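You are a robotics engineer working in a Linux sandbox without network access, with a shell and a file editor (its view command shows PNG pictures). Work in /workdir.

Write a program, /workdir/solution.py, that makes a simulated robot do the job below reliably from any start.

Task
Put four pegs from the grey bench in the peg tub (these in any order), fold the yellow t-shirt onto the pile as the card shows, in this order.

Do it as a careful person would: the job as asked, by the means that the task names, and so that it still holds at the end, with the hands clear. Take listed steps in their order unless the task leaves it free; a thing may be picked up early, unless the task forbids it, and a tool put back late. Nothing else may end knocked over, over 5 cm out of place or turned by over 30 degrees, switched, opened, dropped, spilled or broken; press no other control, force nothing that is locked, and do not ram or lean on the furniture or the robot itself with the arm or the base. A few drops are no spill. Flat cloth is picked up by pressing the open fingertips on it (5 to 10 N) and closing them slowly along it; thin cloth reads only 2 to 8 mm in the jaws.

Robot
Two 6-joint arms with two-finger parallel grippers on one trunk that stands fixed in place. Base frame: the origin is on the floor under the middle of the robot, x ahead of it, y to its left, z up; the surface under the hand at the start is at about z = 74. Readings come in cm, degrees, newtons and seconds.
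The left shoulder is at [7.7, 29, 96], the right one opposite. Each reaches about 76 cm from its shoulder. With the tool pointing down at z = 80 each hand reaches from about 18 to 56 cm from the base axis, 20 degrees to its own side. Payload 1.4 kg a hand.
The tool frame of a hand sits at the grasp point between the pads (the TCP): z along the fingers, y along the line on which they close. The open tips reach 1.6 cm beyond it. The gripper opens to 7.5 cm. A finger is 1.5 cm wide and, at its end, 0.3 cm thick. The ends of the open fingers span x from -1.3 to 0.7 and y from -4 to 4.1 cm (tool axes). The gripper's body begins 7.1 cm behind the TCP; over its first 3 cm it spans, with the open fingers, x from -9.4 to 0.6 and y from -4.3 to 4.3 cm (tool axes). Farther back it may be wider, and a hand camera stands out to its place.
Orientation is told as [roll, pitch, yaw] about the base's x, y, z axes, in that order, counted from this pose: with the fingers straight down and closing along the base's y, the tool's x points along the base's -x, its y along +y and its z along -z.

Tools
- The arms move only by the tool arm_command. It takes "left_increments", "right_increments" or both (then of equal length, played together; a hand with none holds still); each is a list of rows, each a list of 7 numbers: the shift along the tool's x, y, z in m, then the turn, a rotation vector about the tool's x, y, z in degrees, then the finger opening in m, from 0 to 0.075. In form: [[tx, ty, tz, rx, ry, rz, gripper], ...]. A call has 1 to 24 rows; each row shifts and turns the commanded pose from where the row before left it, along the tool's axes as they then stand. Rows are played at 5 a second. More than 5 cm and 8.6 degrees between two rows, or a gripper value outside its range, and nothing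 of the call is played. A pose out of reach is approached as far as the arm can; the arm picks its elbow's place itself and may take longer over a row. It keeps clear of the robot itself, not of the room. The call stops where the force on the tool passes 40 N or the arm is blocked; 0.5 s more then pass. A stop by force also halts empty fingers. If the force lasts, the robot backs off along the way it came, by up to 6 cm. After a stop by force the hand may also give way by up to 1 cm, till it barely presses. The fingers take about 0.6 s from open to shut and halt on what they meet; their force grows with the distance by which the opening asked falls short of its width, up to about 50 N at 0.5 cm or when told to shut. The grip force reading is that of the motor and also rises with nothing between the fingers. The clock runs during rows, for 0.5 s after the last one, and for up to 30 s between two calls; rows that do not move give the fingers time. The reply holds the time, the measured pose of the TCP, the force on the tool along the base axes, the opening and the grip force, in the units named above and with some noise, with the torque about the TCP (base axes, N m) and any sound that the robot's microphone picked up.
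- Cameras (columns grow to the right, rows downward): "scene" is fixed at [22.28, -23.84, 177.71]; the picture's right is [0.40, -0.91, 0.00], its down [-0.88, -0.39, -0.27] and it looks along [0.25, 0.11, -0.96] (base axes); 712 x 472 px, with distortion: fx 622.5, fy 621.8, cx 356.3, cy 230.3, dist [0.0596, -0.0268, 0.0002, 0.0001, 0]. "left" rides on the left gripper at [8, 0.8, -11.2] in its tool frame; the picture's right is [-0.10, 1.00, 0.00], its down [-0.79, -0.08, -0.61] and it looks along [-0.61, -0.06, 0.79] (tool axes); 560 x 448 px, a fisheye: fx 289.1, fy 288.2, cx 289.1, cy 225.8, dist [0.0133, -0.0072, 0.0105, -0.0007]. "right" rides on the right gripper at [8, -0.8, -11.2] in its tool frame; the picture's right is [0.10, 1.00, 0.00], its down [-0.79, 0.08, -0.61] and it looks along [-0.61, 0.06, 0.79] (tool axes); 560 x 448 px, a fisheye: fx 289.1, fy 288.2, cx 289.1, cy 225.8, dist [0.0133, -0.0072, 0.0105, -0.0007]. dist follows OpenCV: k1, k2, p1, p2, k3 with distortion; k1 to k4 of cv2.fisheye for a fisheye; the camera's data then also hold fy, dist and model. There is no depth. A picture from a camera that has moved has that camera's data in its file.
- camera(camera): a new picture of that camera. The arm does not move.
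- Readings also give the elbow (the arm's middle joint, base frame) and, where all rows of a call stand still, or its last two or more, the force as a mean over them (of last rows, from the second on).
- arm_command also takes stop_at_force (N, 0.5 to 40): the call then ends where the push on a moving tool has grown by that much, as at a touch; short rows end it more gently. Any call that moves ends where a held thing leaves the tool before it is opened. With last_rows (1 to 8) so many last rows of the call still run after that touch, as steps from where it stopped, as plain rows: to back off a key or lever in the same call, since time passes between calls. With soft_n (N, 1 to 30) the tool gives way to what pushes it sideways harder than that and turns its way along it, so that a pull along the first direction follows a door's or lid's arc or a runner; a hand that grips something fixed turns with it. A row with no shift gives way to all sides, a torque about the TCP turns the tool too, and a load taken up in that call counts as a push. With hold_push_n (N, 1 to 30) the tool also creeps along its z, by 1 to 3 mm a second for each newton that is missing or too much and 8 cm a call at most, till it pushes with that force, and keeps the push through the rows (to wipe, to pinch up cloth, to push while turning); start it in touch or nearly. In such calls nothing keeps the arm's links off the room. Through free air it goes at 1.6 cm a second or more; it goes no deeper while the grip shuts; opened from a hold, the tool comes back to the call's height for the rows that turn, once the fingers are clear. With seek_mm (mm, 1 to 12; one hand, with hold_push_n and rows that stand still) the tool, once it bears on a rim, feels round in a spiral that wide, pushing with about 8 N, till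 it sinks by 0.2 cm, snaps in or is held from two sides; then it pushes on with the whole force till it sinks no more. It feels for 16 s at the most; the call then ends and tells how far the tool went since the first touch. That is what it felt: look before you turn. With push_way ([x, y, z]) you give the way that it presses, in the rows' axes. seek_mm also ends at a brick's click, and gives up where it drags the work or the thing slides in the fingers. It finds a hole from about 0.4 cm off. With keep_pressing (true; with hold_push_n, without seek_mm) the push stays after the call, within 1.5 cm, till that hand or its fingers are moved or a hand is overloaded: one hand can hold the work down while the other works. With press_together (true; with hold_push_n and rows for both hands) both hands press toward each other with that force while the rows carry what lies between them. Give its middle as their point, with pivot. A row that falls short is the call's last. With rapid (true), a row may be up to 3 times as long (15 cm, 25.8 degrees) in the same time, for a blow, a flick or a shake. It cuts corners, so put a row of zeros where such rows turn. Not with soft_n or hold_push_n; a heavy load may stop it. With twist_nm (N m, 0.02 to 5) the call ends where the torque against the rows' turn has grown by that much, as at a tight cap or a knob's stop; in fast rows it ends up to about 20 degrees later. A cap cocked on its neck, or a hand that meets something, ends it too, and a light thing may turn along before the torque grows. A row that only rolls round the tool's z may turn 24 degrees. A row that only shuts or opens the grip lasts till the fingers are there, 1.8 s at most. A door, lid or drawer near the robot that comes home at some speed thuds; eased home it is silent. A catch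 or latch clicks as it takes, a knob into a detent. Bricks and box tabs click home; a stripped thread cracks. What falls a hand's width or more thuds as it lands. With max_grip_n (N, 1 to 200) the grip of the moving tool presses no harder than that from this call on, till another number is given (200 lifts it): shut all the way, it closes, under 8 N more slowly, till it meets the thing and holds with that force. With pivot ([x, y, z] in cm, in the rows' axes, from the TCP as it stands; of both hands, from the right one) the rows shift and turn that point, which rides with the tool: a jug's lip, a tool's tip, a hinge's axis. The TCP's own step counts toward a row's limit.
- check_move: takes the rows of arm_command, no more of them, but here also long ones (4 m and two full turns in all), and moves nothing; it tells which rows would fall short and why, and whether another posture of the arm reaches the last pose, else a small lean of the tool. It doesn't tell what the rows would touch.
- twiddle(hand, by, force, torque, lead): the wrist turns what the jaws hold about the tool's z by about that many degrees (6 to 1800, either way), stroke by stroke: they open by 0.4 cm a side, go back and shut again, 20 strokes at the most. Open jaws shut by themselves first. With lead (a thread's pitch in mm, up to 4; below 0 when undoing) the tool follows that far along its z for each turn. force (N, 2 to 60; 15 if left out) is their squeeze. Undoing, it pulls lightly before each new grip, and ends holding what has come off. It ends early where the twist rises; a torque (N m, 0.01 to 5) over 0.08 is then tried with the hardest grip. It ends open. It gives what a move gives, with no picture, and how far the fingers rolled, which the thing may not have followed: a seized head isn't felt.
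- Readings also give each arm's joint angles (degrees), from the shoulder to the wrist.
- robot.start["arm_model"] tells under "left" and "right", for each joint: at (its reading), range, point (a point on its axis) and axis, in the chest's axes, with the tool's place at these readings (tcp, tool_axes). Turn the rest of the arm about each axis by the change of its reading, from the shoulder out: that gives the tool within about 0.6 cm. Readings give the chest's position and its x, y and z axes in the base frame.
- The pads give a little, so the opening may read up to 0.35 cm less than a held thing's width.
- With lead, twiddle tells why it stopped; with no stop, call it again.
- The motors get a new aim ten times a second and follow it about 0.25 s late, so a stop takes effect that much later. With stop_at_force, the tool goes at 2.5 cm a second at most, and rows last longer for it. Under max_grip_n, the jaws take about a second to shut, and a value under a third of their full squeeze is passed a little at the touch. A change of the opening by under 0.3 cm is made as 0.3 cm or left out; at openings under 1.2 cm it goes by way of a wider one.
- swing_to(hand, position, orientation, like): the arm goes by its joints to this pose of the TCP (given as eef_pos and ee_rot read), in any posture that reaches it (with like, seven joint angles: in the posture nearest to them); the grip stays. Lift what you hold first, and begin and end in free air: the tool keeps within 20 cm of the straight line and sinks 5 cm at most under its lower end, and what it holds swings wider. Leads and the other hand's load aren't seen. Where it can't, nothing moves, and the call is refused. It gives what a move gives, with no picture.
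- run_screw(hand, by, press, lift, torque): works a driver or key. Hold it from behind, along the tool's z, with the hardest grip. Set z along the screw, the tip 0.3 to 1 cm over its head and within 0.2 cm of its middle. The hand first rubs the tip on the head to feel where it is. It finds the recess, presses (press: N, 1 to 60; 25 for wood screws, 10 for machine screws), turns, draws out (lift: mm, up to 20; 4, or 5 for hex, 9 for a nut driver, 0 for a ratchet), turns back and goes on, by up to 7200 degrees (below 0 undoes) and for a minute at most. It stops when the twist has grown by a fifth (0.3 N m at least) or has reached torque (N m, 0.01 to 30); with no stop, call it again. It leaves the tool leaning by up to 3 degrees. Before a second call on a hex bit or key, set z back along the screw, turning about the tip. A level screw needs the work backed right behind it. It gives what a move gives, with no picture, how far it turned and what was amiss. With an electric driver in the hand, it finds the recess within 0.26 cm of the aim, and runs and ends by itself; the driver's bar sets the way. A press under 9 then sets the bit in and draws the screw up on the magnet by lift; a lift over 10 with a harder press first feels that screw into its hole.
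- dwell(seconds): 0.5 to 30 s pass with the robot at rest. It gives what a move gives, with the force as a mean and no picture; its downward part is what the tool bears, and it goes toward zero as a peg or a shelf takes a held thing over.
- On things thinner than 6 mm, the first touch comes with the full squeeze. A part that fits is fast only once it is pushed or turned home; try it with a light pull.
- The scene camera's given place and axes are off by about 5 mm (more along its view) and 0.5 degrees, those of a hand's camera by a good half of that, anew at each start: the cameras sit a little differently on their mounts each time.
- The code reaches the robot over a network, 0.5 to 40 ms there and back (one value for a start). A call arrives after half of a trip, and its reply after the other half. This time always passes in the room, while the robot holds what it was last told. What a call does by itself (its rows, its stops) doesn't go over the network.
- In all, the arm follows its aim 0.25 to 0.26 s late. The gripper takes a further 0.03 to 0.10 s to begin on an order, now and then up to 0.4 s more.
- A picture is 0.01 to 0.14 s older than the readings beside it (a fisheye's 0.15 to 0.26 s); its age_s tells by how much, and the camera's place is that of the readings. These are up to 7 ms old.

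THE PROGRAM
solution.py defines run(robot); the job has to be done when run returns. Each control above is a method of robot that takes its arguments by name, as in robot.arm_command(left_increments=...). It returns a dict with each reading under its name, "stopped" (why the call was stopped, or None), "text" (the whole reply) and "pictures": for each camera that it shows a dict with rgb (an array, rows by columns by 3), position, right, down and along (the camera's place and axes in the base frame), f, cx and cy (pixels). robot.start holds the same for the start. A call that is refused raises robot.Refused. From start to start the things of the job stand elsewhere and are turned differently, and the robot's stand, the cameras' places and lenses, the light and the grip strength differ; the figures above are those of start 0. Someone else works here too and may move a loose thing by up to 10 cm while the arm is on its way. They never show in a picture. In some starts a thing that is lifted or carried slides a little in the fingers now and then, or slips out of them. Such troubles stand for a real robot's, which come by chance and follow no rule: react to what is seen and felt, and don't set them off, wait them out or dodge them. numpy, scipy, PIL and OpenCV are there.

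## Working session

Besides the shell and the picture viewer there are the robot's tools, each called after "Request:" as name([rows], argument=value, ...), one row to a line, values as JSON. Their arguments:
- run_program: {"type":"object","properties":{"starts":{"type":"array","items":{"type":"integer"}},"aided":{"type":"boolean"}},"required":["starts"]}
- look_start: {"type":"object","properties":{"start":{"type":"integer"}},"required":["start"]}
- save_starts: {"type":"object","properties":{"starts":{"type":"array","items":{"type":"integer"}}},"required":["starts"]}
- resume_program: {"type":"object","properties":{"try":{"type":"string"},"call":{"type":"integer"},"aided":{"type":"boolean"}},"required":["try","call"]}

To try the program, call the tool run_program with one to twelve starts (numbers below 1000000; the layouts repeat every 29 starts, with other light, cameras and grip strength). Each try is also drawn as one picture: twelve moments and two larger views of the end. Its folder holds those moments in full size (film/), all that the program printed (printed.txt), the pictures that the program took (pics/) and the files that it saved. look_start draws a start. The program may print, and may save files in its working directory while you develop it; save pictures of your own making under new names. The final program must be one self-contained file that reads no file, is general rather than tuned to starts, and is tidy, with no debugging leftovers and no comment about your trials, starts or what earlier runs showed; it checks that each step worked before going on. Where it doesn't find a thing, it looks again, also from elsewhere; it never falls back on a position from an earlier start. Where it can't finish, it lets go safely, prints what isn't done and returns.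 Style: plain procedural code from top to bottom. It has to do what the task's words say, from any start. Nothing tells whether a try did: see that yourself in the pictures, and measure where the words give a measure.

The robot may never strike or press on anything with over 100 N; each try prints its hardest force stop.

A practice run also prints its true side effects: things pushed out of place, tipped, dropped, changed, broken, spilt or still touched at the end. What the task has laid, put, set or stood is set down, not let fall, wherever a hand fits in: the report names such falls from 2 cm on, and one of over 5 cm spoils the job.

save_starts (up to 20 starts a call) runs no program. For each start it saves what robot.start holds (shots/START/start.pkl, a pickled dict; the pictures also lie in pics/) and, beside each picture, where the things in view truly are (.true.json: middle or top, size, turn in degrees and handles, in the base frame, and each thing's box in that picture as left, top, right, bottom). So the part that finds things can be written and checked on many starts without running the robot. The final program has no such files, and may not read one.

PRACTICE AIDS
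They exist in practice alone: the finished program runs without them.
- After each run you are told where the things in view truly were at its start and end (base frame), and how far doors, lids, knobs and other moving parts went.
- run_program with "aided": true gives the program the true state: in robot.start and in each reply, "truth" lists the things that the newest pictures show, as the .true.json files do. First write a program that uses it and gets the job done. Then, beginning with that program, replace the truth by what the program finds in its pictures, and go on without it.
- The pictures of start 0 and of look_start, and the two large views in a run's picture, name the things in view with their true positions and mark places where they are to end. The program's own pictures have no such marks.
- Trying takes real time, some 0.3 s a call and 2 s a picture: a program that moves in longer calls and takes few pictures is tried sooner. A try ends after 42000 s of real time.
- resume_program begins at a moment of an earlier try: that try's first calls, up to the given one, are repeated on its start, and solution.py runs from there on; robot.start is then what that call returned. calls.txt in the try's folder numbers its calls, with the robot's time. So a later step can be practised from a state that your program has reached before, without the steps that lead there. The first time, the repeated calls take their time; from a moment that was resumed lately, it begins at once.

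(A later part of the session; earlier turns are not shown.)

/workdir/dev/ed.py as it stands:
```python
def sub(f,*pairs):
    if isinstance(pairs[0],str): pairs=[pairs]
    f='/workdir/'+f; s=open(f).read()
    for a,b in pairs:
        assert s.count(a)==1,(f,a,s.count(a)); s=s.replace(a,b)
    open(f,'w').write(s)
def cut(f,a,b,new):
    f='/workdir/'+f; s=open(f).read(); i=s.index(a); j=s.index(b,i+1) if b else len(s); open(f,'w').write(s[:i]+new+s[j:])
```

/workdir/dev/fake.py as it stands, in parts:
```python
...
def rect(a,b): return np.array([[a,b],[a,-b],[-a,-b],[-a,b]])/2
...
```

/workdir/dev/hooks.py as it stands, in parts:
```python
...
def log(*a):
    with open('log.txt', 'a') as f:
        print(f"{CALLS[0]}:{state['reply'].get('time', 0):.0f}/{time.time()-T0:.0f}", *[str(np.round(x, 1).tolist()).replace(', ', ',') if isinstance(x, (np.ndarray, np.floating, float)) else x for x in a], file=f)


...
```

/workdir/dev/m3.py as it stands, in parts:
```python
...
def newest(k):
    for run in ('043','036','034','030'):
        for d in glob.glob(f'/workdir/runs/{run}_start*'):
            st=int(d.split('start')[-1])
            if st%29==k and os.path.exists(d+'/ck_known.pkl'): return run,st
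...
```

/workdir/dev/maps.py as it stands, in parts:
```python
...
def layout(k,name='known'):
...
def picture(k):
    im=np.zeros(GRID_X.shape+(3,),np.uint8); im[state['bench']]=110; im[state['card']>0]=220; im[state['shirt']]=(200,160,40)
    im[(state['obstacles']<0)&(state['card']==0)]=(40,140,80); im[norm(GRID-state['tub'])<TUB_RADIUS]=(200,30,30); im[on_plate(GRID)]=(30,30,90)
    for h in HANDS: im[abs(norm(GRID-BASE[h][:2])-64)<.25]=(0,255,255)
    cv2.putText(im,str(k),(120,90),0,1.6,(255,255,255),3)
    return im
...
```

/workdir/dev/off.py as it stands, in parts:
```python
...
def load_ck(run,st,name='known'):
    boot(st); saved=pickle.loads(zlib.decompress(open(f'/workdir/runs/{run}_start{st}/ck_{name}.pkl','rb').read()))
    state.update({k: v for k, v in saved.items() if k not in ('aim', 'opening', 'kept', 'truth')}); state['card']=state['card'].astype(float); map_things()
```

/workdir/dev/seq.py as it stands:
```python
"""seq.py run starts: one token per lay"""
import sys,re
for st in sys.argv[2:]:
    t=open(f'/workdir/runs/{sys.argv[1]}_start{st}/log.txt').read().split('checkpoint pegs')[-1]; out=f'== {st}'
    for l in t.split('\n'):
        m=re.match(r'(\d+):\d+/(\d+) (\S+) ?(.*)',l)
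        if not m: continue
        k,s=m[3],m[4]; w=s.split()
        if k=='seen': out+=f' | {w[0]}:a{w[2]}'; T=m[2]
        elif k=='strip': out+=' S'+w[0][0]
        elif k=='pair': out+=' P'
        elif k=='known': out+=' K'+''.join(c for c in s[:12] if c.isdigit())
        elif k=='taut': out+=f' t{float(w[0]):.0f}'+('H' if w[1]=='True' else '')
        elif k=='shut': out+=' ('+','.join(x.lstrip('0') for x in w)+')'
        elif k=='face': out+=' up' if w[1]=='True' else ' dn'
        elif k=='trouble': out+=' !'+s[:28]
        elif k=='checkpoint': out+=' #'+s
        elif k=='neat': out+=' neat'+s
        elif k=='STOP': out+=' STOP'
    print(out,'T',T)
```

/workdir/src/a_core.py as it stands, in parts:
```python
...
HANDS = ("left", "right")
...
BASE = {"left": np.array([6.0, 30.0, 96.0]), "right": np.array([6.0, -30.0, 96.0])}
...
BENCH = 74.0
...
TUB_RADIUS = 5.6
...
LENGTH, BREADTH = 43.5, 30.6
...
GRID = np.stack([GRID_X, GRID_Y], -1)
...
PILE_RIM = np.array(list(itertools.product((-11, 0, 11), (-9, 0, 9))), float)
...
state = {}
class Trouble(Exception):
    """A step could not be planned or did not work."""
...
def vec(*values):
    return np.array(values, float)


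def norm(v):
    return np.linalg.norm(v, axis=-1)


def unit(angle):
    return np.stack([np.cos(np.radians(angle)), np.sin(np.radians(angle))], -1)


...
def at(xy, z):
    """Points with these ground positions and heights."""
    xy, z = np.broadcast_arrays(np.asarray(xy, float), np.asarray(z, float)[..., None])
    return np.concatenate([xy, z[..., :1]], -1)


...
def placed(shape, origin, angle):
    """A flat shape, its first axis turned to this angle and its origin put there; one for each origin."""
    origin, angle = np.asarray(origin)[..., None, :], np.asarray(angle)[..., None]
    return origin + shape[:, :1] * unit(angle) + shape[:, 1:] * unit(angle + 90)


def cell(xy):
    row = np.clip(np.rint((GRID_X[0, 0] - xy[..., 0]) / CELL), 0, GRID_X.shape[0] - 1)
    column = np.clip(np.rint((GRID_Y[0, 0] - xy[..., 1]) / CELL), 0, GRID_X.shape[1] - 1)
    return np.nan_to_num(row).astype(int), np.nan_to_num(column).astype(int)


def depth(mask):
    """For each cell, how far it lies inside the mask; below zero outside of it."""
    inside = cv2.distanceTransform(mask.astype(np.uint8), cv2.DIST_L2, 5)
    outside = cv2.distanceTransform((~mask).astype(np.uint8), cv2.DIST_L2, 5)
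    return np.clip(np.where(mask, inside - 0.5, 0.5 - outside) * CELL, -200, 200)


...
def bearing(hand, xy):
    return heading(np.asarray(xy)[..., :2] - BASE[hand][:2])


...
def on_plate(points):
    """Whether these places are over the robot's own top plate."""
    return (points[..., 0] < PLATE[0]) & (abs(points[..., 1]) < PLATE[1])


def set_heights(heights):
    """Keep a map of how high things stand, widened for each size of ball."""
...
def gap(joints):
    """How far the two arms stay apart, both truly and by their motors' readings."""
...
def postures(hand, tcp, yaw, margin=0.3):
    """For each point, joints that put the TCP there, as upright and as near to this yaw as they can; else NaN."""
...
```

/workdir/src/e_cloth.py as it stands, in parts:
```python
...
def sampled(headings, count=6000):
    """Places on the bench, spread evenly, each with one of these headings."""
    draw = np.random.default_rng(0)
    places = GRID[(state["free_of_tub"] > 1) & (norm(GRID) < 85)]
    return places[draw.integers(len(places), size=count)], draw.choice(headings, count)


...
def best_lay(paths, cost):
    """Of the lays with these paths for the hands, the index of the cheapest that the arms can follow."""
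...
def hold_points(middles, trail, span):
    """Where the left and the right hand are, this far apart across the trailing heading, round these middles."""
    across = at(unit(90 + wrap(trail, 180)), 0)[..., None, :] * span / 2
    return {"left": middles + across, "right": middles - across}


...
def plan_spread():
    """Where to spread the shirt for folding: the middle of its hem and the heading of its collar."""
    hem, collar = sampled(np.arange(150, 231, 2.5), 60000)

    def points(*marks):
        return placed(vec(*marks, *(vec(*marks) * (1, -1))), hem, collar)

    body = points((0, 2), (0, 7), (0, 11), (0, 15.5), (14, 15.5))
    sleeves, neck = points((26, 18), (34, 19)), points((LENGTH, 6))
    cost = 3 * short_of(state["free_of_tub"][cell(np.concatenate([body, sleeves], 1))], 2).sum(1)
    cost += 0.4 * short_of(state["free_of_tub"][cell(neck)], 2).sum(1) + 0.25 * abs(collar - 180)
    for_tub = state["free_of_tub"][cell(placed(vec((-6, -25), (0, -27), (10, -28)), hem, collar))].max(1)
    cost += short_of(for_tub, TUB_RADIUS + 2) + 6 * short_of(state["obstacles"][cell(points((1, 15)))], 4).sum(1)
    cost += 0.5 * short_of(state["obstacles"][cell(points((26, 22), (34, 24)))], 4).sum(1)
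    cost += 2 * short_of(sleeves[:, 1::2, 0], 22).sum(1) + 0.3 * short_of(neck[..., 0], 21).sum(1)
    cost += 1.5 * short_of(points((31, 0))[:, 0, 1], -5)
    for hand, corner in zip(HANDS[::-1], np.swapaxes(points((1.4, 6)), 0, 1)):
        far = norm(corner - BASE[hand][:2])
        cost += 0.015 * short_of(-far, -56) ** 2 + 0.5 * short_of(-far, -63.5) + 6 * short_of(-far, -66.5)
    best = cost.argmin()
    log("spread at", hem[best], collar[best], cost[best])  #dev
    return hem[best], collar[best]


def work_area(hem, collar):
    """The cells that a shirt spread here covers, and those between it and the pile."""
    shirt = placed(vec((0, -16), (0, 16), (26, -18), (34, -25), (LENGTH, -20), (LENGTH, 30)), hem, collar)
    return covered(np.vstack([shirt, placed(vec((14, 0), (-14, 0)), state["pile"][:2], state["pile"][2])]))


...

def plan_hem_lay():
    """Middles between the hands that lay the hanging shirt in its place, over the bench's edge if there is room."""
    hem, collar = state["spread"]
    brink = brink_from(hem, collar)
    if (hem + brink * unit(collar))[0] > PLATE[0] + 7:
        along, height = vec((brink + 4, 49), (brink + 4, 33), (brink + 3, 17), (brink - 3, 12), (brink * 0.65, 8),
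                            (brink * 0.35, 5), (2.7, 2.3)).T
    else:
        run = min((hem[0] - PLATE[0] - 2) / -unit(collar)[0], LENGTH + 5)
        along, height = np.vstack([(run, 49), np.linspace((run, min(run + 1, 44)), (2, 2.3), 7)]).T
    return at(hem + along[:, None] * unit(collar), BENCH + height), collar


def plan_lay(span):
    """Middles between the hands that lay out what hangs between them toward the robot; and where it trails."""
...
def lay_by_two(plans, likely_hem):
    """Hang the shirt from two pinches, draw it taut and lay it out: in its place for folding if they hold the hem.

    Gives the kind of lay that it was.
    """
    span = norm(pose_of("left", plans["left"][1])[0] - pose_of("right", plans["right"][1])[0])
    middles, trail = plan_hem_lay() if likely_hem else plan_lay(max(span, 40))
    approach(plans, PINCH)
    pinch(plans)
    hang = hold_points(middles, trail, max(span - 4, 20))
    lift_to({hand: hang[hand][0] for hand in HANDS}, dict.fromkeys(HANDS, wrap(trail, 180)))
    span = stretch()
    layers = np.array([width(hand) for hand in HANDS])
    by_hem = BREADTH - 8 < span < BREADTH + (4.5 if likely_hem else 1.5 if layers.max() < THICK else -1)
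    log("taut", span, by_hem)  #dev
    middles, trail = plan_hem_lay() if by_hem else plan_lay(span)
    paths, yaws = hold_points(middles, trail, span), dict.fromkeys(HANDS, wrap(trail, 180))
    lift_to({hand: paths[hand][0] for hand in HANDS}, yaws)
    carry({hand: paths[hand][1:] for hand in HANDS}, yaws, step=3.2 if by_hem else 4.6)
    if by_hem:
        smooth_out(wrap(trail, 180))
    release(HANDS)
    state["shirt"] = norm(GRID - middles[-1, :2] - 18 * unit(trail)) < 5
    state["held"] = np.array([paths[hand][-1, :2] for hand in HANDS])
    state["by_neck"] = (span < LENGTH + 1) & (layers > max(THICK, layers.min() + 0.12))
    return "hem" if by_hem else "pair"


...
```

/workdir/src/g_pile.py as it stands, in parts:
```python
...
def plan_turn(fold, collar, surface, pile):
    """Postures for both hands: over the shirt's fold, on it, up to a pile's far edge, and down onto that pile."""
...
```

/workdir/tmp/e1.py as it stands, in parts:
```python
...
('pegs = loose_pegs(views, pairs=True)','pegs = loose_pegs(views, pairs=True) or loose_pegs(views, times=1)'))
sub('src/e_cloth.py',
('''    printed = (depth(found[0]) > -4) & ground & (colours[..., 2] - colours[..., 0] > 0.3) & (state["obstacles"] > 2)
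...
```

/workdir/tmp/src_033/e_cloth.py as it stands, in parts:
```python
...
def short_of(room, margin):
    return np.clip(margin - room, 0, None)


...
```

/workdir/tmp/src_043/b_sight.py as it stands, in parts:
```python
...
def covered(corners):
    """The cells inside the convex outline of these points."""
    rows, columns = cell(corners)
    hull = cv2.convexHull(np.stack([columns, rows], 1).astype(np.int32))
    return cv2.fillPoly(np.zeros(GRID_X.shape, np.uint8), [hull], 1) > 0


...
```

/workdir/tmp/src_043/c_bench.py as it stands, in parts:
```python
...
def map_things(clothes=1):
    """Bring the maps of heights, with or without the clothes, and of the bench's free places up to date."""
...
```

View /workdir/tmp/s.png

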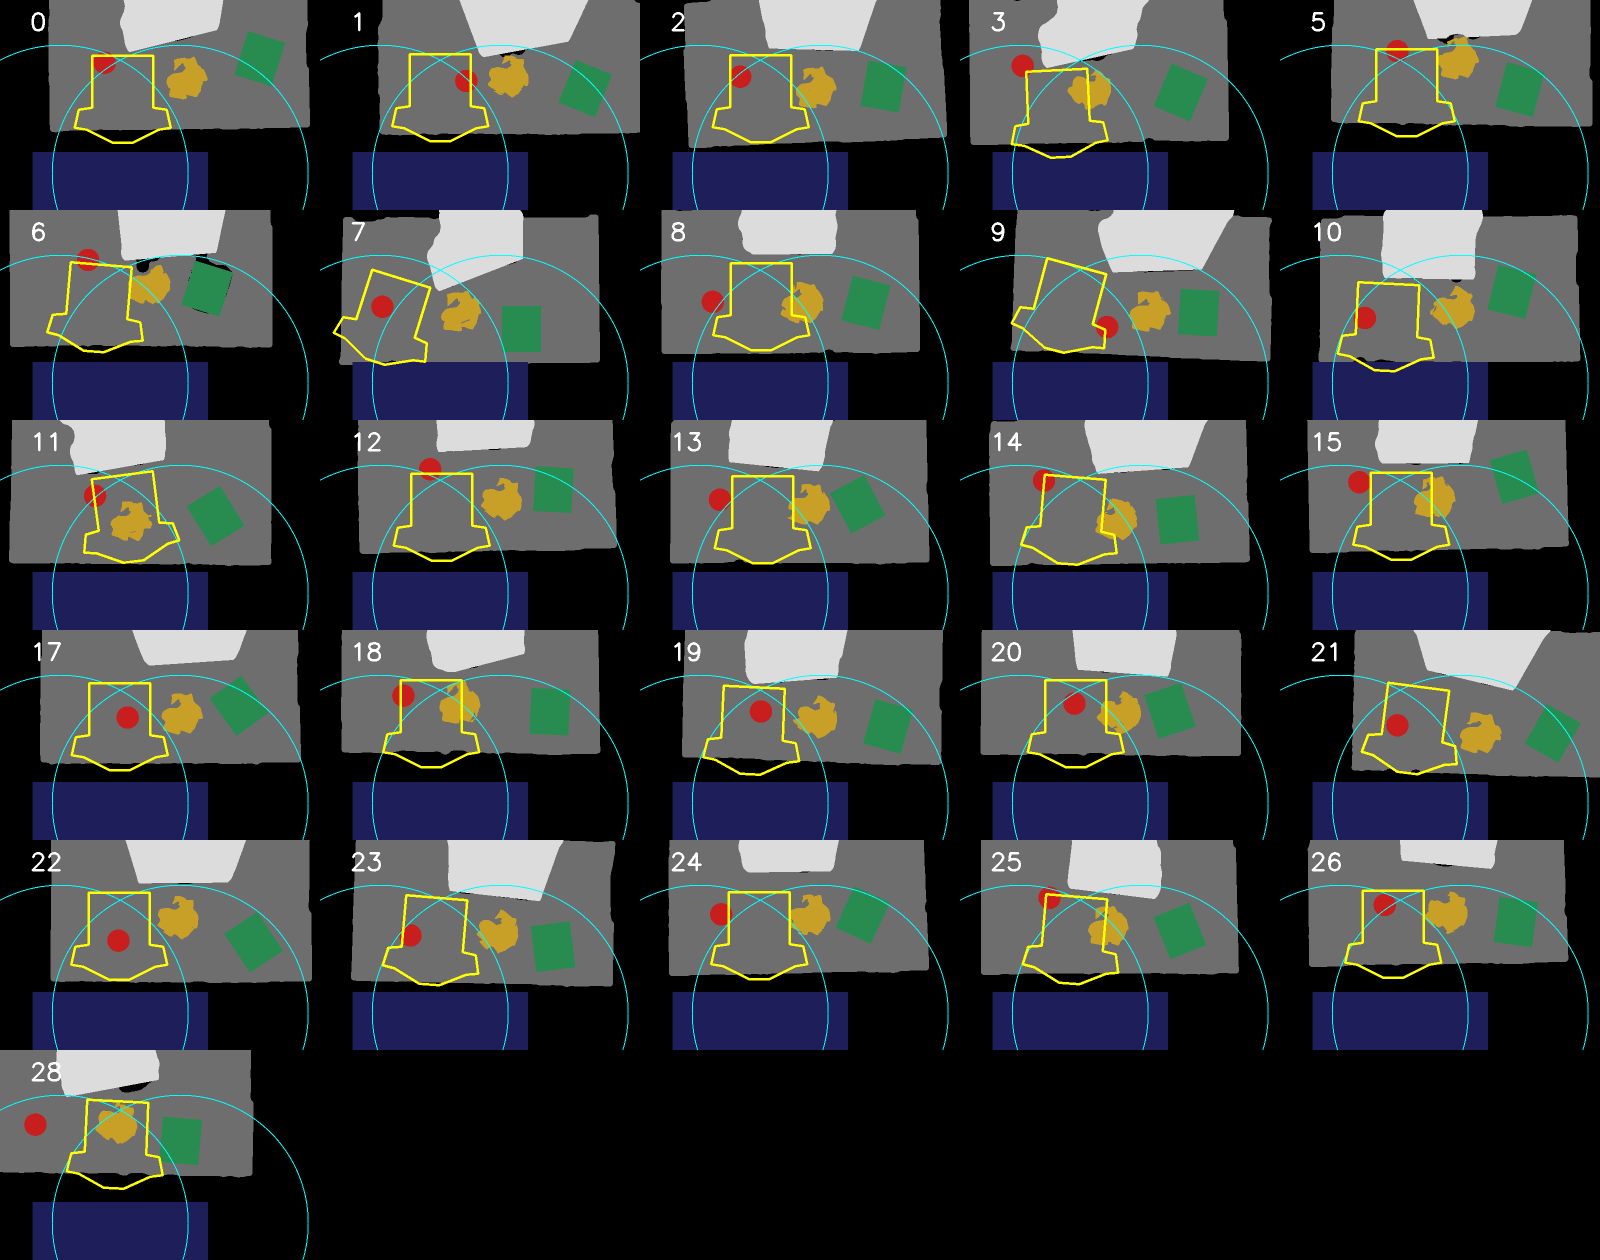

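```bash
cd /workdir && grep -h "spread at" runs/043_start210/log.txt runs/036_start181/log.txt runs/034_start152/log.txt; python3 dev/seq.py 036 181;  python3 dev/seq.py 034 152; cat > /tmp/t.py <<'EOF'
import sys; sys.path.insert(0,'/workdir/dev')
from m3 import *
load_ck('043',210); state['tub']=vec(99,70); state['heap']=0; map_things()
print(state['offsets'],state['straightest'])
for hem,collar in (((58.25,19.5),162.5),((56,20),165),((55,20),170),((54,19),175),((53,16),180),((50,8),180)):
    state['spread']=vec(*hem),collar
    middles,trail=plan_hem_lay(); paths=hold_points(middles,trail,29)
    W={h:postures(h,paths[h],bearing(h,paths[h]),-2) for h in HANDS}
    print(hem,collar,paths['right'][-2:].round(1).tolist(),norm(paths['right'][-1,:2]-BASE['right'][:2]).round(1),W['right'][-2:,0],state['obstacles'][cell(paths['right'][-1])])
EOF
python3 /tmp/t.py
```

```text
188:257/362 spread at [59.2,18.8] 165.0 15.199999809265137
193:254/364 spread at [60.2,17.0] 157.5 12.199999809265137
191:259/335 spread at [60.2,6.0] 155.0 9.5
== 181 | 1:a309 Sl (.4) | 2:a520 Sl (.3) | 3:a688 P (.3,.5) t42 | 4:a503 P (.3,.8) t28H | 5:a777 dn P (.3,.4) t46 | 6:a994 dn (.3,.3) t28H | 7:a1158 K23 (.5,.4) t39 | 8:a1070 dn (.4,.3) t28H | 9:a1276 K23 (.4,.3) t40 STOP | 10:a989 dn (.4,.2) t28H | 11:a1351 #flat (.4) | 12:a1120 (.4) | 13:a996 (.2) | 14:a835 (.3) | 15:a670 #sides (.2,.2) | 16:a361 #hem neat[22.0,18.1] 0.2 90.7 #docked (.6,.5) | 17:a375 neat[22.0,19.5] 0.4 87.6 #pile T 4499
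== 152 | 1:a312 Sl (.5) | 2:a441 Sl (.3) | 3:a675 P (.6,.3) t51 | 4:a858 P (.4,.3) t40 | 5:a893 dn P (.2,.4) t28H | 6:a1121 Sr (.5) | 7:a552 P (.5,.2) t45 | 8:a751 P (.8,.4) t39 STOP | 9:a859 P (.6,.6) t29H | 10:a1260 K01 (.7,.3) t47 STOP | 11:a1011 dn (.3,.5) t29H | 12:a1131 K01 (.6,.7) t38 | 13:a860 dn (.3,.2) t31H | 14:a1194 K01 (.6,.7) t38 | 15:a896 dn (.3,.2) T 5544
{'left': array([-1.18209567, -0.12917962,  0.88995073,  0.6376689 , -1.91370088,
       -0.57237502]), 'right': array([ 0.60123742,  1.54142355, -0.64207347,  1.11214364,  0.65961089,
        0.286264  ])} {'left': np.float64(26.957816016584886), 'right': np.float64(27.816091212917158)}
(58.25, 19.5) 162.5 [[45.7, 8.3, 83.0], [52.0, 6.3, 76.3]] 58.6 [43.92861373         nan] 4.2195745
(56, 20) 165 [[44.4, 8.1, 82.5], [50.3, 6.5, 76.3]] 57.4 [44.75333854 39.48538777] 5.372674
(55, 20) 170 [[44.8, 7.1, 82.2], [50.5, 6.1, 76.3]] 57.3 [43.70558017 39.01716365] 4.823449
(54, 19) 175 [[45.2, 5.2, 82.0], [50.7, 4.7, 76.3]] 56.6 [41.94019975 37.81806318] 3.7249994
(53, 16) 180 [[45.6, 1.5, 81.8], [51.0, 1.5, 76.3]] 54.9 [38.48890852 34.9920202 ] 1.32345
(50, 8) 180 [[43.1, -6.5, 81.3], [48.0, -6.5, 76.3]] 48.1 [32.33948575 29.22805194] 6.117249
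```

```bash
cd /workdir && python3 - <<'EOF'
import sys; sys.path.insert(0,'/workdir/dev')
from ed import *
sub('src/e_cloth.py',
('''    cost += short_of(for_tub, TUB_RADIUS + 2) + 6 * short_of(state["obstacles"][cell(points((1, 15)))], 4).sum(1)
''','''    cost += short_of(for_tub, TUB_RADIUS + 2)
'''),
('''    best = cost.argmin()
    log("spread at"''','''    set_heights(BENCH + state["card"])
    try:
        best = best_lay(hold_points(at(hem + 2 * unit(collar), BENCH + 2.3)[:, None], collar, BREADTH), cost)
    finally:
        map_things()
    log("spread at"'''))
EOF
timeout 570 python3 dev/m3.py 0 1 3 4 5 6 7 9 10 11 14 16 18 19 21 23 25 27 28
```

```text
0 ('043', 203) [64.75 -1.25] 180.0 nan [[], []] gap 4.7 fold (0, 0) 2.0
1 ('043', 204) [65.5  -1.25] 180.0 nan [[], []] gap 2.9 fold (0, 0) 0.0
3 ('036', 177) [57.75 -2.25] 182.5 nan [[], []] gap 6.7 fold (0, 0) 5.4
4 None [ 65.25 -11.25] 222.5 nan [[], []] gap 6.7 fold (0, 0) 9.0
5 ('036', 179) [68.   -3.25] 180.0 nan [[], []] gap 4.4 fold (0, 0) 2.0
6 None [65.25  9.5 ] 175.0 nan [[], []] gap 6.7 fold (0, 0) 0.0
7 ('043', 210) [58.   16.25] 155.0 nan [[], []] gap -2.6 fold (0, 0) 3.6
9 ('043', 212) [63.75  1.5 ] 170.0 nan [[], []] gap 7.7 fold (0, 0) 0.0
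10 ('043', 213) [56.   -1.25] 180.0 nan [[], []] gap 5.0 fold (0, 0) 6.9
11 ('034', 156) [64.5  -1.75] 182.5 nan [[], []] gap 6.7 fold (0, 0) 0.0
14 ('034', 159) [63.5   2.75] 180.0 nan [[], []] gap 6.4 fold (0, 0) 0.0
16 None [65.5  -9.75] 222.5 nan [[], []] gap 4.8 fold (0, 0) 9.0
18 ('036', 192) [67.5  4.5] 180.0 nan [[], []] gap 4.9 fold (0, 0) 3.5
19 ('034', 164) [64.  3.] 177.5 nan [[], []] gap 7.3 fold (0, 0) 3.5
21 ('043', 224) [64.25 -9.25] 172.5 nan [[], []] gap 8.0 fold (0, 0) 0.0
23 None [63.5   0.25] 180.0 nan [[], []] gap 7.4 fold (0, 0) 0.0
25 None [64.5  3.5] 177.5 nan [[], []] gap 5.2 fold (0, 0) 0.5
27 None [ 64.25 -12.  ] 227.5 nan [[], []] gap 6.0 fold (0, 0) 9.0
28 ('036', 202) [67.    3.25] 177.5 nan [[], []] gap 6.1 fold (0, 0) 3.5
```

```bash
cd /workdir && python3 - <<'EOF'
import sys; sys.path.insert(0,'/workdir/dev')
from ed import *
cut('src/e_cloth.py','''    set_heights(BENCH + state["card"])
''','def work_area(','''    set_heights(BENCH + state["card"])
    best = next((k for k in np.argsort(cost)[:500] if can_lay_hem(hem[k], collar[k])), None)
    map_things()
    if best is None:
        raise Trouble("there is no room to spread the shirt")
    log("spread at", hem[best], collar[best], cost[best])  #dev
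    return hem[best], collar[best]


def can_lay_hem(hem, collar):
    paths = hold_points(plan_hem_lay(hem, collar), collar, BREADTH - 1)
    return gap({hand: postures(hand, path, bearing(hand, path), 0) for hand, path in paths.items()}).min() > 1.5


''')
sub('src/e_cloth.py',('def plan_hem_lay():','def plan_hem_lay(hem, collar):'),
('''    hem, collar = state["spread"]
    brink''','''    brink'''),
('BENCH + height), collar\n','BENCH + height)\n'),
('''    middles, trail = plan_hem_lay() if likely_hem else plan_lay(max(span, 40))
''','''    in_place = plan_hem_lay(*state["spread"]), state["spread"][1]
    middles, trail = in_place if likely_hem else plan_lay(max(span, 40))
'''),
('plan_hem_lay() if by_hem','in_place if by_hem'))
sub('dev/m3.py',('middles,trail=plan_hem_lay();','middles,trail=plan_hem_lay(hem,collar),collar;'))
EOF
timeout 570 python3 dev/m3.py 0 1 2 3 4 5 6 7 8 9 10 11 12 13 14 15 16 17 18 19 20 21 22 23 24 25 26 27 28
```

```text
0 ('043', 203) [64.75 -1.25] 180.0 nan [[], []] gap 4.7 fold (0, 0) 2.0
1 ('043', 204) [65.5  -1.25] 180.0 nan [[], []] gap 2.9 fold (0, 0) 0.0
2 ('043', 205) [65.25  2.25] 180.0 nan [[], []] gap 4.8 fold (0, 0) 0.0
3 ('036', 177) [57.75 -2.25] 182.5 nan [[], []] gap 6.7 fold (0, 0) 5.4
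4 None [ 65.25 -11.25] 222.5 nan [[], []] gap 6.7 fold (0, 0) 9.0
5 ('036', 179) [68.   -3.25] 180.0 nan [[], []] gap 4.4 fold (0, 0) 2.0
6 None [65.25  9.5 ] 175.0 nan [[], []] gap 6.7 fold (0, 0) 0.0
7 ('043', 210) [57. 19.] 162.5 nan [[], []] gap 1.7 fold (0, 0) 5.8
8 ('030', 124) [66.  -0.5] 180.0 nan [[], []] gap 6.6 fold (0, 0) 0.0
9 ('043', 212) [63.75  1.5 ] 170.0 nan [[], []] gap 7.7 fold (0, 0) 0.0
10 ('043', 213) [56.   -1.25] 180.0 nan [[], []] gap 5.0 fold (0, 0) 6.9
11 ('034', 156) [64.5  -1.75] 182.5 nan [[], []] gap 6.7 fold (0, 0) 0.0
12 ('043', 215) [65.75 -0.75] 180.0 nan [[], []] gap 4.4 fold (0, 0) 0.0
13 ('030', 129) [65.25 -2.25] 180.0 nan [[], []] gap 6.7 fold (0, 0) 0.0
14 ('034', 159) [63.5   2.75] 180.0 nan [[], []] gap 6.4 fold (0, 0) 0.0
15 ('043', 218) [66.25 -0.5 ] 180.0 nan [[], []] gap 4.5 fold (0, 0) 0.0
16 None [66.5 -9. ] 220.0 nan [[], []] gap 6.5 fold (0, 0) 9.0
17 ('043', 220) [66.    0.25] 180.0 nan [[], []] gap 3.2 fold (0, 0) 0.0
18 ('036', 192) [67.5  4.5] 180.0 nan [[], []] gap 4.9 fold (0, 0) 3.5
19 ('034', 164) [64.  3.] 177.5 nan [[], []] gap 7.3 fold (0, 0) 3.5
20 ('034', 165) [67.5   2.25] 180.0 nan [[], []] gap 3.6 fold (0, 0) 2.5
21 ('043', 224) [64.25 -9.25] 172.5 nan [[], []] gap 8.0 fold (0, 0) 0.0
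22 ('043', 225) [66.25  0.5 ] 180.0 nan [[], []] gap 7.8 fold (0, 0) 0.0
23 None [63.5   0.25] 180.0 nan [[], []] gap 7.4 fold (0, 0) 0.0
24 ('043', 227) [66.5  0.5] 180.0 nan [[], []] gap 3.2 fold (0, 0) 0.0
25 None [64.5  3.5] 177.5 nan [[], []] gap 5.2 fold (0, 0) 0.5
26 None [67.25  3.5 ] 180.0 nan [[], []] gap 4.3 fold (0, 0) 2.0
27 None [ 64.5 -12.5] 227.5 nan [[], []] gap 5.5 fold (0, 0) 9.0
28 ('036', 202) [67.    3.25] 177.5 nan [[], []] gap 6.1 fold (0, 0) 3.5
```

```bash
cd /workdir && cat > dev/m4.py <<'EOF'
from m3 import *
layout(4); state['straightest']={h:27 for h in HANDS}; state['heap']=0
hem,collar=vec(65.25,-11.25),222.5
fold=hem+(21.5-9)*unit(collar)
state['shirt']=covered(placed(rect(22,18),fold+11*unit(collar),collar)); state['tub']=vec(35,-72); map_things()
im=picture(4); pile=state['pile'].copy(); state['most_lean']=55
bench=depth(state['bench']); T=time.time()
for ang in (-90,-70,-45,-20,0,20,45):
    ok=[]
    for x in np.arange(20,72,4.):
        for y in np.arange(-44,12,4.):
            if bench[cell(vec(x,y))]<6: continue
            if norm(vec(x,y)-BASE['left'][:2])>76: continue
            state['pile']=np.r_[x,y,ang,pile[3:]]; map_things()
            if plan_turn(fold,collar,BENCH,state['pile']):
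                rim=cell(placed(PILE_RIM,vec(x,y),ang)); ok.append((int(x),int(y),round(float(bench[rim].min())),round(float(depth(state['shirt'])[rim].max()))))
    print(ang,ok,int(time.time()-T),flush=True)
EOF
timeout 570 python3 dev/m4.py
```

```text
-90 [] 5
-70 [] 11
-45 [] 18
-20 [] 24
0 [] 30
20 [] 36
45 [] 42
```

```bash
cd /workdir && cat > /tmp/t.py <<'EOF'
import sys; sys.path.insert(0,'/workdir/dev')
from m3 import *
out=[]
for k in range(29):
    r=newest(k)
    if r: load_ck(*r)
    else: layout(k)
    far=np.max([norm(GRID-BASE[h][:2]) for h in HANDS],0)
    m=state['bench']&(far<66)&~on_plate(GRID)
    out.append((k,round(float(depth(m).max()),1),int(m.sum()/16)))
print(out)
EOF
python3 /tmp/t.py
```

```text
[(0, 17.0, 1523), (1, 17.7, 1644), (2, 20.0, 2009), (3, 19.7, 1934), (4, 9.2, 916), (5, 15.5, 1319), (6, 18.1, 1707), (7, 18.4, 2143), (8, 19.8, 1964), (9, 19.7, 1951), (10, 20.9, 2171), (11, 19.9, 1981), (12, 17.4, 1583), (13, 19.7, 1944), (14, 20.1, 2000), (15, 17.1, 1544), (16, 9.5, 942), (17, 17.7, 1633), (18, 15.1, 1271), (19, 16.7, 1502), (20, 15.6, 1335), (21, 19.1, 1776), (22, 19.5, 1916), (23, 19.6, 1937), (24, 17.8, 1648), (25, 17.6, 1636), (26, 15.6, 1346), (27, 6.6, 636), (28, 15.5, 1323)]
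```

```bash
cd /workdir && python3 - <<'EOF'
import sys; sys.path.insert(0,'/workdir/dev')
from ed import *
sub('src/e_cloth.py',
('''    hem, collar = sampled(np.arange(150, 231, 2.5), 60000)
''','''    far = np.max([norm(GRID - BASE[hand][:2]) for hand in HANDS], 0)
    if depth(state["bench"] & (far < 66)).max() < 12:
        raise Trouble("too little of the bench lies within reach of both hands")
    hem, collar = sampled(np.arange(150, 211, 2.5), 60000)
'''))
EOF
dev/mk.sh; cd dev && timeout 500 python3 fake.py 12 2>&1 | tail -8; cd ..; timeout 200 python3 dev/m3.py 3 7 9 21
```

```text
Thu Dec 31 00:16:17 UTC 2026
12 677
3 ('036', 177) [59. -1.] 187.5 nan [[], []] gap 8.3 fold (0, 0) 4.3
7 ('043', 210) [57. 19.] 162.5 nan [[], []] gap 1.7 fold (0, 0) 5.8
9 ('043', 212) [64.75  1.75] 167.5 nan [[], []] gap 7.4 fold (0, 0) 0.0
21 ('043', 224) [65.   -7.75] 175.0 nan [[], []] gap 8.1 fold (0, 0) 0.0
```

Request:
run_program(starts=[235,238,239,240,243,245,246,251,252,255,257,258], aided=true)

```text
start 235: the program ran to its end; ended at 1113 s after 711 calls; force stops 1, the hardest at 40 N; side effects: none; picture: runs/052_start235/film.png
truly, at the start (base frame, cm): peg middle [36.1, 33.8, 74.8], turned 179.0 degrees; peg tub middle [60.3, 27.9, 76.3], turned -93.0 degrees; peg middle [38.6, 14.1, 74.8], turned 9.0 degrees; peg middle [37.8, 10.0, 74.8], turned 0.0 degrees; peg middle [53.9, 7.4, 74.8], turned -136.0 degrees; yellow t-shirt middle [48.7, -6.7, 76.2], its own corners (two of the hem, then the upper outer ends) [[43.2, -6.7, 74.3], [49.3, -6.4, 74.2], [49.1, -13.7, 74.1], [49.6, 5.6, 74.2]], the middle of its top edge [54.4, -5.5, 74.2], 22% lying open
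truly, at the end (base frame, cm): peg middle [60.3, 29.6, 75.2], turned 2.0 degrees; peg tub middle [60.3, 27.9, 76.3], turned -93.0 degrees; peg middle [60.7, 27.1, 75.2], turned -1.0 degrees; peg middle [60.7, 29.9, 76.8], turned 167.0 degrees; peg middle [60.1, 27.0, 76.8], turned 178.0 degrees; yellow t-shirt middle [42.2, -51.8, 79.7], its own corners (two of the hem, then the upper outer ends) [[48.6, -52.3, 80.3], [47.0, -57.3, 80.1], [49.0, -56.2, 79.0], [42.7, -52.8, 79.2]], the middle of its top edge [53.0, -54.3, 78.9], 29% lying open; folded green t-shirt middle [44.9, -51.9, 77.1], turned -106.0 degrees; folded blue t-shirt middle [44.6, -52.6, 75.0], turned -108.0 degrees

start 238: the program ran to its end; ended at 666 s after 490 calls; force stops 0; side effects: none; picture: runs/052_start238/film.png
truly, at the start (base frame, cm): peg middle [39.4, 22.2, 74.8], turned 3.0 degrees; peg tub middle [68.9, 15.8, 76.3], turned 2.0 degrees; peg middle [34.0, 31.6, 74.8], turned -5.0 degrees; peg middle [50.3, 36.9, 74.8], turned 57.0 degrees; peg middle [49.0, 8.5, 74.8], turned -23.0 degrees; yellow t-shirt middle [58.4, -14.6, 76.2], its own corners (two of the hem, then the upper outer ends) [[53.6, -17.5, 74.3], [58.7, -14.0, 74.2], [62.3, -20.4, 74.1], [52.8, -3.6, 74.2]], the middle of its top edge [62.6, -10.6, 74.2], 22% lying open
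truly, at the end (base frame, cm): peg middle [69.7, 16.7, 75.2], turned -15.0 degrees; peg tub middle [68.9, 15.8, 76.3], turned 2.0 degrees; peg middle [68.5, 14.2, 75.2], turned -14.0 degrees; peg middle [69.8, 18.0, 76.7], turned -22.0 degrees; peg middle [69.2, 15.4, 76.5], turned -14.0 degrees; yellow t-shirt middle [58.4, -14.6, 76.2], its own corners (two of the hem, then the upper outer ends) [[53.6, -17.5, 74.3], [58.7, -14.0, 74.2], [62.3, -20.4, 74.1], [52.8, -3.6, 74.2]], the middle of its top edge [62.6, -10.6, 74.2], 22% lying open
Stopped, as not all four pegs are in the tub. Not done: put the pegs in the tub; fold the shirt; lay the shirt on the pile; put the pile and the tub back.

start 239: the program ran to its end; ended at 1518 s after 952 calls; force stops 0; side effects: wash tee is still touched; picture: runs/052_start239/film.png
truly, at the start (base frame, cm): peg middle [22.8, 22.7, 74.8], turned -19.0 degrees; peg tub middle [44.8, 29.1, 76.3], turned 68.0 degrees; peg middle [25.2, 32.9, 74.8], turned -24.0 degrees; peg middle [36.8, 10.8, 74.8], turned -26.0 degrees; peg middle [34.8, 3.7, 74.8], turned -36.0 degrees; yellow t-shirt middle [43.6, -10.4, 76.2], its own corners (two of the hem, then the upper outer ends) [[39.9, -14.5, 74.3], [43.7, -9.7, 74.2], [49.0, -14.7, 74.1], [34.9, -1.6, 74.2]], the middle of its top edge [46.4, -5.3, 74.2], 22% lying open; folded green t-shirt middle [34.1, -40.8, 77.1], turned -90.0 degrees; folded blue t-shirt middle [33.9, -41.7, 75.0], turned -93.0 degrees
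truly, at the end (base frame, cm): peg tub middle [69.9, 41.8, 76.3], turned 65.0 degrees; peg middle [70.0, 42.9, 76.8], turned 4.0 degrees; peg middle [69.6, 40.6, 76.8], turned -7.0 degrees; yellow t-shirt middle [33.2, 19.7, 74.8], its own corners (two of the hem, then the upper outer ends) [[22.4, 42.5, 74.5], [41.0, 22.6, 74.6], [20.6, 0.2, 74.2], [51.2, 33.1, 74.5]], the middle of its top edge [43.3, 8.6, 74.2], 54% lying open; folded green t-shirt middle [34.1, -40.8, 77.1], turned -90.0 degrees; folded blue t-shirt middle [33.9, -41.7, 75.0], turned -93.0 degrees

start 240: the program ran to its end; ended at 961 s after 593 calls; force stops 0; side effects: none; picture: runs/052_start240/film.png
truly, at the start (base frame, cm): peg middle [33.7, 15.3, 74.8], turned -19.0 degrees; peg tub middle [47.2, 23.9, 76.3], turned -98.0 degrees; peg middle [29.9, 22.8, 74.8], turned 20.0 degrees; peg middle [33.5, 6.6, 74.8], turned -5.0 degrees; peg middle [48.0, 9.2, 74.8], turned 145.0 degrees; yellow t-shirt middle [47.5, -21.9, 76.2], its own corners (two of the hem, then the upper outer ends) [[42.7, -24.7, 74.3], [47.8, -21.3, 74.2], [51.3, -27.8, 74.1], [42.0, -10.9, 74.2]], the middle of its top edge [51.7, -18.0, 74.2], 22% lying open
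truly, at the end (base frame, cm): peg middle [48.0, 25.2, 75.2], turned -19.0 degrees; peg tub middle [47.5, 23.2, 76.3], turned -99.0 degrees; peg middle [47.1, 21.5, 75.2], turned -8.0 degrees; peg middle [46.7, 23.5, 75.9], turned 167.0 degrees; peg middle [46.8, 21.0, 76.8], turned -14.0 degrees; yellow t-shirt middle [46.6, -52.8, 79.8], its own corners (two of the hem, then the upper outer ends) [[56.5, -47.0, 79.0], [51.8, -58.0, 79.7], [51.9, -55.3, 80.2], [53.0, -49.2, 79.4]], the middle of its top edge [58.6, -55.9, 77.9], 29% lying open; folded green t-shirt middle [47.2, -52.8, 77.1], turned -100.0 degrees; folded blue t-shirt middle [47.0, -53.9, 75.0], turned -101.0 degrees

start 243: the program ran to its end; ended at 884 s after 557 calls; force stops 0; side effects: none; picture: runs/052_start243/film.png
truly, at the start (base frame, cm): peg middle [41.4, 30.3, 74.8], turned 116.0 degrees; peg tub middle [55.1, 12.9, 76.3], turned -51.0 degrees; peg middle [40.6, 16.5, 74.8], turned -74.0 degrees; peg middle [27.8, 32.5, 74.8], turned -42.0 degrees; peg middle [30.6, 18.5, 74.8], turned 24.0 degrees; yellow t-shirt middle [43.6, -5.8, 76.2], its own corners (two of the hem, then the upper outer ends) [[39.0, -9.0, 74.3], [43.9, -5.1, 74.2], [47.9, -11.3, 74.1], [37.1, 4.7, 74.2]], the middle of its top edge [47.4, -1.5, 74.2], 22% lying open
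truly, at the end (base frame, cm): peg middle [57.1, 12.6, 75.2], turned -65.0 degrees; peg tub middle [55.4, 11.7, 76.3], turned -69.0 degrees; peg middle [55.9, 11.4, 75.2], turned -64.0 degrees; peg middle [54.4, 10.5, 76.8], turned 123.0 degrees; peg middle [54.2, 10.8, 75.2], turned -64.0 degrees; yellow t-shirt middle [49.0, -47.1, 79.8], its own corners (two of the hem, then the upper outer ends) [[52.0, -41.8, 79.7], [56.7, -50.3, 78.3], [54.0, -51.3, 80.4], [51.8, -43.5, 79.1]], the middle of its top edge [60.3, -43.6, 78.2], 29% lying open; folded green t-shirt middle [48.7, -45.9, 77.1], turned -71.0 degrees

start 245: the program ran to its end; ended at 1039 s after 639 calls; force stops 0; side effects: none; picture: runs/052_start245/film.png
truly, at the start (base frame, cm): peg middle [46.2, 0.8, 74.8], turned -13.0 degrees; peg tub middle [53.1, 20.1, 76.3], turned 59.0 degrees; peg middle [40.1, 22.5, 74.8], turned -23.0 degrees; peg middle [30.3, 22.8, 74.8], turned 35.0 degrees; peg middle [27.4, 10.7, 74.8], turned 9.0 degrees; yellow t-shirt middle [52.1, -25.2, 76.2], its own corners (two of the hem, then the upper outer ends) [[47.5, -28.4, 74.3], [52.3, -24.5, 74.2], [56.4, -30.7, 74.1], [45.7, -14.7, 74.1]], the middle of its top edge [55.9, -20.9, 74.2], 22% lying open
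truly, at the end (base frame, cm): peg middle [53.6, 22.2, 75.2], turned 6.0 degrees; peg tub middle [53.9, 20.1, 76.3], turned 75.0 degrees; peg middle [54.3, 18.7, 75.2], turned 10.0 degrees; peg middle [53.7, 22.2, 76.8], turned -2.0 degrees; peg middle [54.4, 20.6, 75.2], turned 6.0 degrees; yellow t-shirt middle [52.3, -48.1, 79.7], its own corners (two of the hem, then the upper outer ends) [[55.7, -40.8, 79.6], [61.9, -49.9, 78.6], [56.4, -50.0, 79.6], [52.1, -43.3, 80.9]], the middle of its top edge [64.0, -46.4, 78.3], 30% lying open

start 246: the program ran to its end; ended at 871 s after 590 calls; force stops 0; side effects: none; picture: runs/052_start246/film.png
truly, at the start (base frame, cm): peg middle [31.4, 6.5, 74.8], turned 8.0 degrees; peg tub middle [63.2, 17.6, 76.3], turned 102.0 degrees; peg middle [28.4, 24.5, 74.8], turned -6.0 degrees; peg middle [39.8, 14.8, 74.8], turned 27.0 degrees; peg middle [51.0, 5.5, 74.8], turned 142.0 degrees; yellow t-shirt middle [44.6, -19.5, 76.2], its own corners (two of the hem, then the upper outer ends) [[39.7, -22.2, 74.3], [44.9, -18.9, 74.2], [48.3, -25.4, 74.1], [39.3, -8.4, 74.2]], the middle of its top edge [48.9, -15.7, 74.2], 22% lying open
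truly, at the end (base frame, cm): peg middle [64.1, 17.9, 75.2], turned -20.0 degrees; peg tub middle [63.7, 16.6, 76.3], turned 101.0 degrees; peg middle [63.8, 14.7, 75.2], turned -177.0 degrees; peg middle [64.7, 18.8, 76.7], turned 159.0 degrees; peg middle [62.8, 16.4, 76.1], turned -9.0 degrees; yellow t-shirt middle [42.6, -49.5, 79.3], its own corners (two of the hem, then the upper outer ends) [[49.0, -36.6, 74.2], [50.1, -56.6, 78.3], [44.5, -56.1, 79.7], [47.7, -43.6, 78.9]], the middle of its top edge [54.1, -51.5, 77.5], 32% lying open; folded green t-shirt middle [42.2, -49.3, 77.1], turned -91.0 degrees; folded blue t-shirt middle [42.8, -49.6, 75.0], turned -91.0 degrees

start 251: the program ran to its end; ended at 1489 s after 954 calls; force stops 1, the hardest at 40 N; side effects: wash tee on the floor; peg was let fall 3 cm into its place; picture: runs/052_start251/film.png
truly, at the start (base frame, cm): peg middle [51.3, 19.7, 74.8], turned 132.0 degrees; peg tub middle [49.3, 1.1, 76.3], turned -68.0 degrees; peg middle [38.6, 23.5, 74.8], turned -15.0 degrees; peg middle [32.8, 15.8, 74.8], turned 25.0 degrees; peg middle [35.0, 7.7, 74.8], turned -34.0 degrees; yellow t-shirt middle [49.5, -28.5, 76.2], its own corners (two of the hem, then the upper outer ends) [[44.1, -29.8, 74.3], [50.0, -28.0, 74.2], [51.6, -35.1, 74.1], [47.3, -16.3, 74.2]], the middle of its top edge [54.6, -25.8, 74.2], 22% lying open
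truly, at the end (base frame, cm): peg middle [64.2, 33.4, 75.2], turned -42.0 degrees; peg tub middle [62.9, 31.8, 76.3], turned -76.0 degrees; peg middle [63.6, 31.4, 75.2], turned -49.0 degrees; peg middle [64.2, 33.5, 76.8], turned -45.0 degrees; peg middle [61.3, 30.8, 75.2], turned 120.0 degrees; yellow t-shirt middle [25.3, 7.0, 2.8], its own corners (two of the hem, then the upper outer ends) [[21.8, -3.5, 9.1], [28.9, 23.1, 3.3], [31.6, 27.4, 0.5], [26.5, -15.1, 0.1]], the middle of its top edge [27.0, 6.6, 0.1], 25% lying open; folded green t-shirt middle [46.0, -63.1, 77.1], turned -105.0 degrees; folded blue t-shirt middle [45.6, -63.9, 75.0], turned -108.0 degrees

start 252: the program ran to its end; ended at 865 s after 561 calls; force stops 0; side effects: none; picture: runs/052_start252/film.png
truly, at the start (base frame, cm): peg middle [57.8, 30.7, 74.8], turned -178.0 degrees; peg tub middle [56.0, 3.4, 76.3], turned 109.0 degrees; peg middle [43.1, 12.1, 74.8], turned 37.0 degrees; peg middle [53.1, 20.9, 74.8], turned 1.0 degrees; peg middle [37.9, 29.7, 74.8], turned -8.0 degrees; yellow t-shirt middle [53.2, -20.7, 76.2], its own corners (two of the hem, then the upper outer ends) [[47.8, -21.8, 74.3], [53.8, -20.3, 74.2], [55.0, -27.5, 74.1], [51.6, -8.5, 74.2]], the middle of its top edge [58.5, -18.4, 74.2], 22% lying open
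truly, at the end (base frame, cm): peg middle [57.7, 4.3, 75.2], turned -46.0 degrees; peg tub middle [56.2, 2.8, 76.3], turned 99.0 degrees; peg middle [56.2, 3.4, 75.2], turned -47.0 degrees; peg middle [57.4, 4.3, 76.8], turned 135.0 degrees; peg middle [55.1, 2.0, 75.2], turned -50.0 degrees; yellow t-shirt middle [55.9, -45.6, 79.6], its own corners (two of the hem, then the upper outer ends) [[58.6, -38.8, 80.1], [62.1, -54.2, 76.6], [67.0, -52.9, 76.2], [59.4, -41.1, 80.4]], the middle of its top edge [65.7, -39.2, 78.0], 30% lying open

start 255: the program ran to its end; ended at 1752 s after 1201 calls; force stops 0; side effects: wash pile was pushed out of place; wash pile was pushed out of place; picture: runs/052_start255/film.png
truly, at the start (base frame, cm): peg middle [53.8, -0.9, 74.8], turned 29.0 degrees; peg tub middle [44.5, 16.0, 76.3], turned -90.0 degrees; peg middle [30.0, 23.8, 74.8], turned -14.0 degrees; peg middle [32.8, 10.3, 74.8], turned 92.0 degrees; peg middle [41.6, 27.3, 74.8], turned -176.0 degrees; yellow t-shirt middle [48.2, -28.5, 76.2], its own corners (two of the hem, then the upper outer ends) [[42.7, -29.5, 74.3], [48.7, -28.1, 74.2], [49.8, -35.4, 74.1], [46.9, -16.3, 74.2]], the middle of its top edge [53.5, -26.3, 74.2], 22% lying open
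truly, at the end (base frame, cm): peg tub middle [64.8, 38.1, 76.3], turned -83.0 degrees; peg middle [64.4, 36.1, 75.2], turned -6.0 degrees; peg middle [65.4, 39.5, 76.8], turned -16.0 degrees; peg middle [64.5, 37.7, 76.3], turned 163.0 degrees; yellow t-shirt middle [36.5, 4.9, 75.4], its own corners (two of the hem, then the upper outer ends) [[27.9, 5.1, 74.3], [30.2, -0.9, 75.3], [31.2, 0.6, 74.9], [35.2, 8.1, 76.1]], the middle of its top edge [25.6, 4.3, 74.2], 26% lying open; folded green t-shirt middle [43.6, -34.2, 76.5], turned -94.0 degrees; folded blue t-shirt middle [41.4, -46.9, 75.0], turned -94.0 degrees; folding card middle [76.1, -26.3, 87.3], turned -97.0 degrees
Stopped, as the pile could not be drawn within reach. Not done: lay the shirt on the pile; put the pile and the tub back.

start 257: the program ran to its end; ended at 1229 s after 779 calls; force stops 0; side effects: none; picture: runs/052_start257/film.png
truly, at the start (base frame, cm): peg middle [39.3, 17.2, 74.8], turned -3.0 degrees; peg tub middle [64.1, 15.0, 76.3], turned -42.0 degrees; peg middle [44.5, 1.8, 74.8], turned 16.0 degrees; peg middle [34.0, 27.6, 74.8], turned -4.0 degrees; peg middle [45.6, 11.1, 74.8], turned 21.0 degrees; yellow t-shirt middle [51.1, -14.3, 76.2], its own corners (two of the hem, then the upper outer ends) [[47.1, -18.2, 74.3], [51.3, -13.6, 74.2], [56.2, -19.1, 74.1], [43.1, -4.9, 74.2]], the middle of its top edge [54.3, -9.5, 74.2], 22% lying open
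truly, at the end (base frame, cm): peg middle [64.0, 17.5, 75.2], turned -1.0 degrees; peg tub middle [64.1, 15.4, 76.3], turned -35.0 degrees; peg middle [64.0, 14.9, 75.2], turned 1.0 degrees; peg middle [63.5, 16.3, 76.6], turned 0.0 degrees; peg middle [63.4, 14.3, 76.8], turned 0.0 degrees; yellow t-shirt middle [46.7, -49.8, 79.8], its own corners (two of the hem, then the upper outer ends) [[53.1, -44.6, 80.0], [54.3, -54.3, 79.2], [53.4, -47.1, 80.4], [48.7, -44.0, 80.4]], the middle of its top edge [56.3, -46.4, 78.3], 28% lying open; folded green t-shirt middle [47.8, -49.3, 77.1], turned -74.0 degrees; folded blue t-shirt middle [48.0, -49.5, 75.0], turned -76.0 degrees

start 258: the program ran to its end; ended at 1080 s after 673 calls; force stops 0; side effects: none; picture: runs/052_start258/film.png
truly, at the start (base frame, cm): peg middle [38.5, 22.7, 74.8], turned -11.0 degrees; peg tub middle [60.9, 6.8, 76.3], turned 119.0 degrees; peg middle [38.0, 17.4, 74.8], turned 2.0 degrees; peg middle [50.1, 25.7, 74.8], turned 71.0 degrees; peg middle [47.3, 14.7, 74.8], turned -35.0 degrees; yellow t-shirt middle [58.2, -25.7, 76.2], its own corners (two of the hem, then the upper outer ends) [[52.7, -26.6, 74.3], [58.7, -25.3, 74.2], [59.6, -32.6, 74.1], [57.2, -13.5, 74.2]], the middle of its top edge [63.6, -23.7, 74.2], 22% lying open
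truly, at the end (base frame, cm): peg middle [62.6, 7.9, 75.2], turned -33.0 degrees; peg tub middle [61.5, 6.0, 76.3], turned 113.0 degrees; peg middle [60.9, 4.5, 75.2], turned -25.0 degrees; peg middle [62.4, 8.1, 76.8], turned -29.0 degrees; peg middle [62.1, 5.8, 75.2], turned -26.0 degrees; yellow t-shirt middle [51.9, -57.9, 79.8], its own corners (two of the hem, then the upper outer ends) [[58.6, -54.3, 79.4], [57.7, -67.1, 78.8], [58.3, -61.6, 79.6], [57.5, -52.1, 80.0]], the middle of its top edge [63.7, -56.0, 78.3], 30% lying open
```

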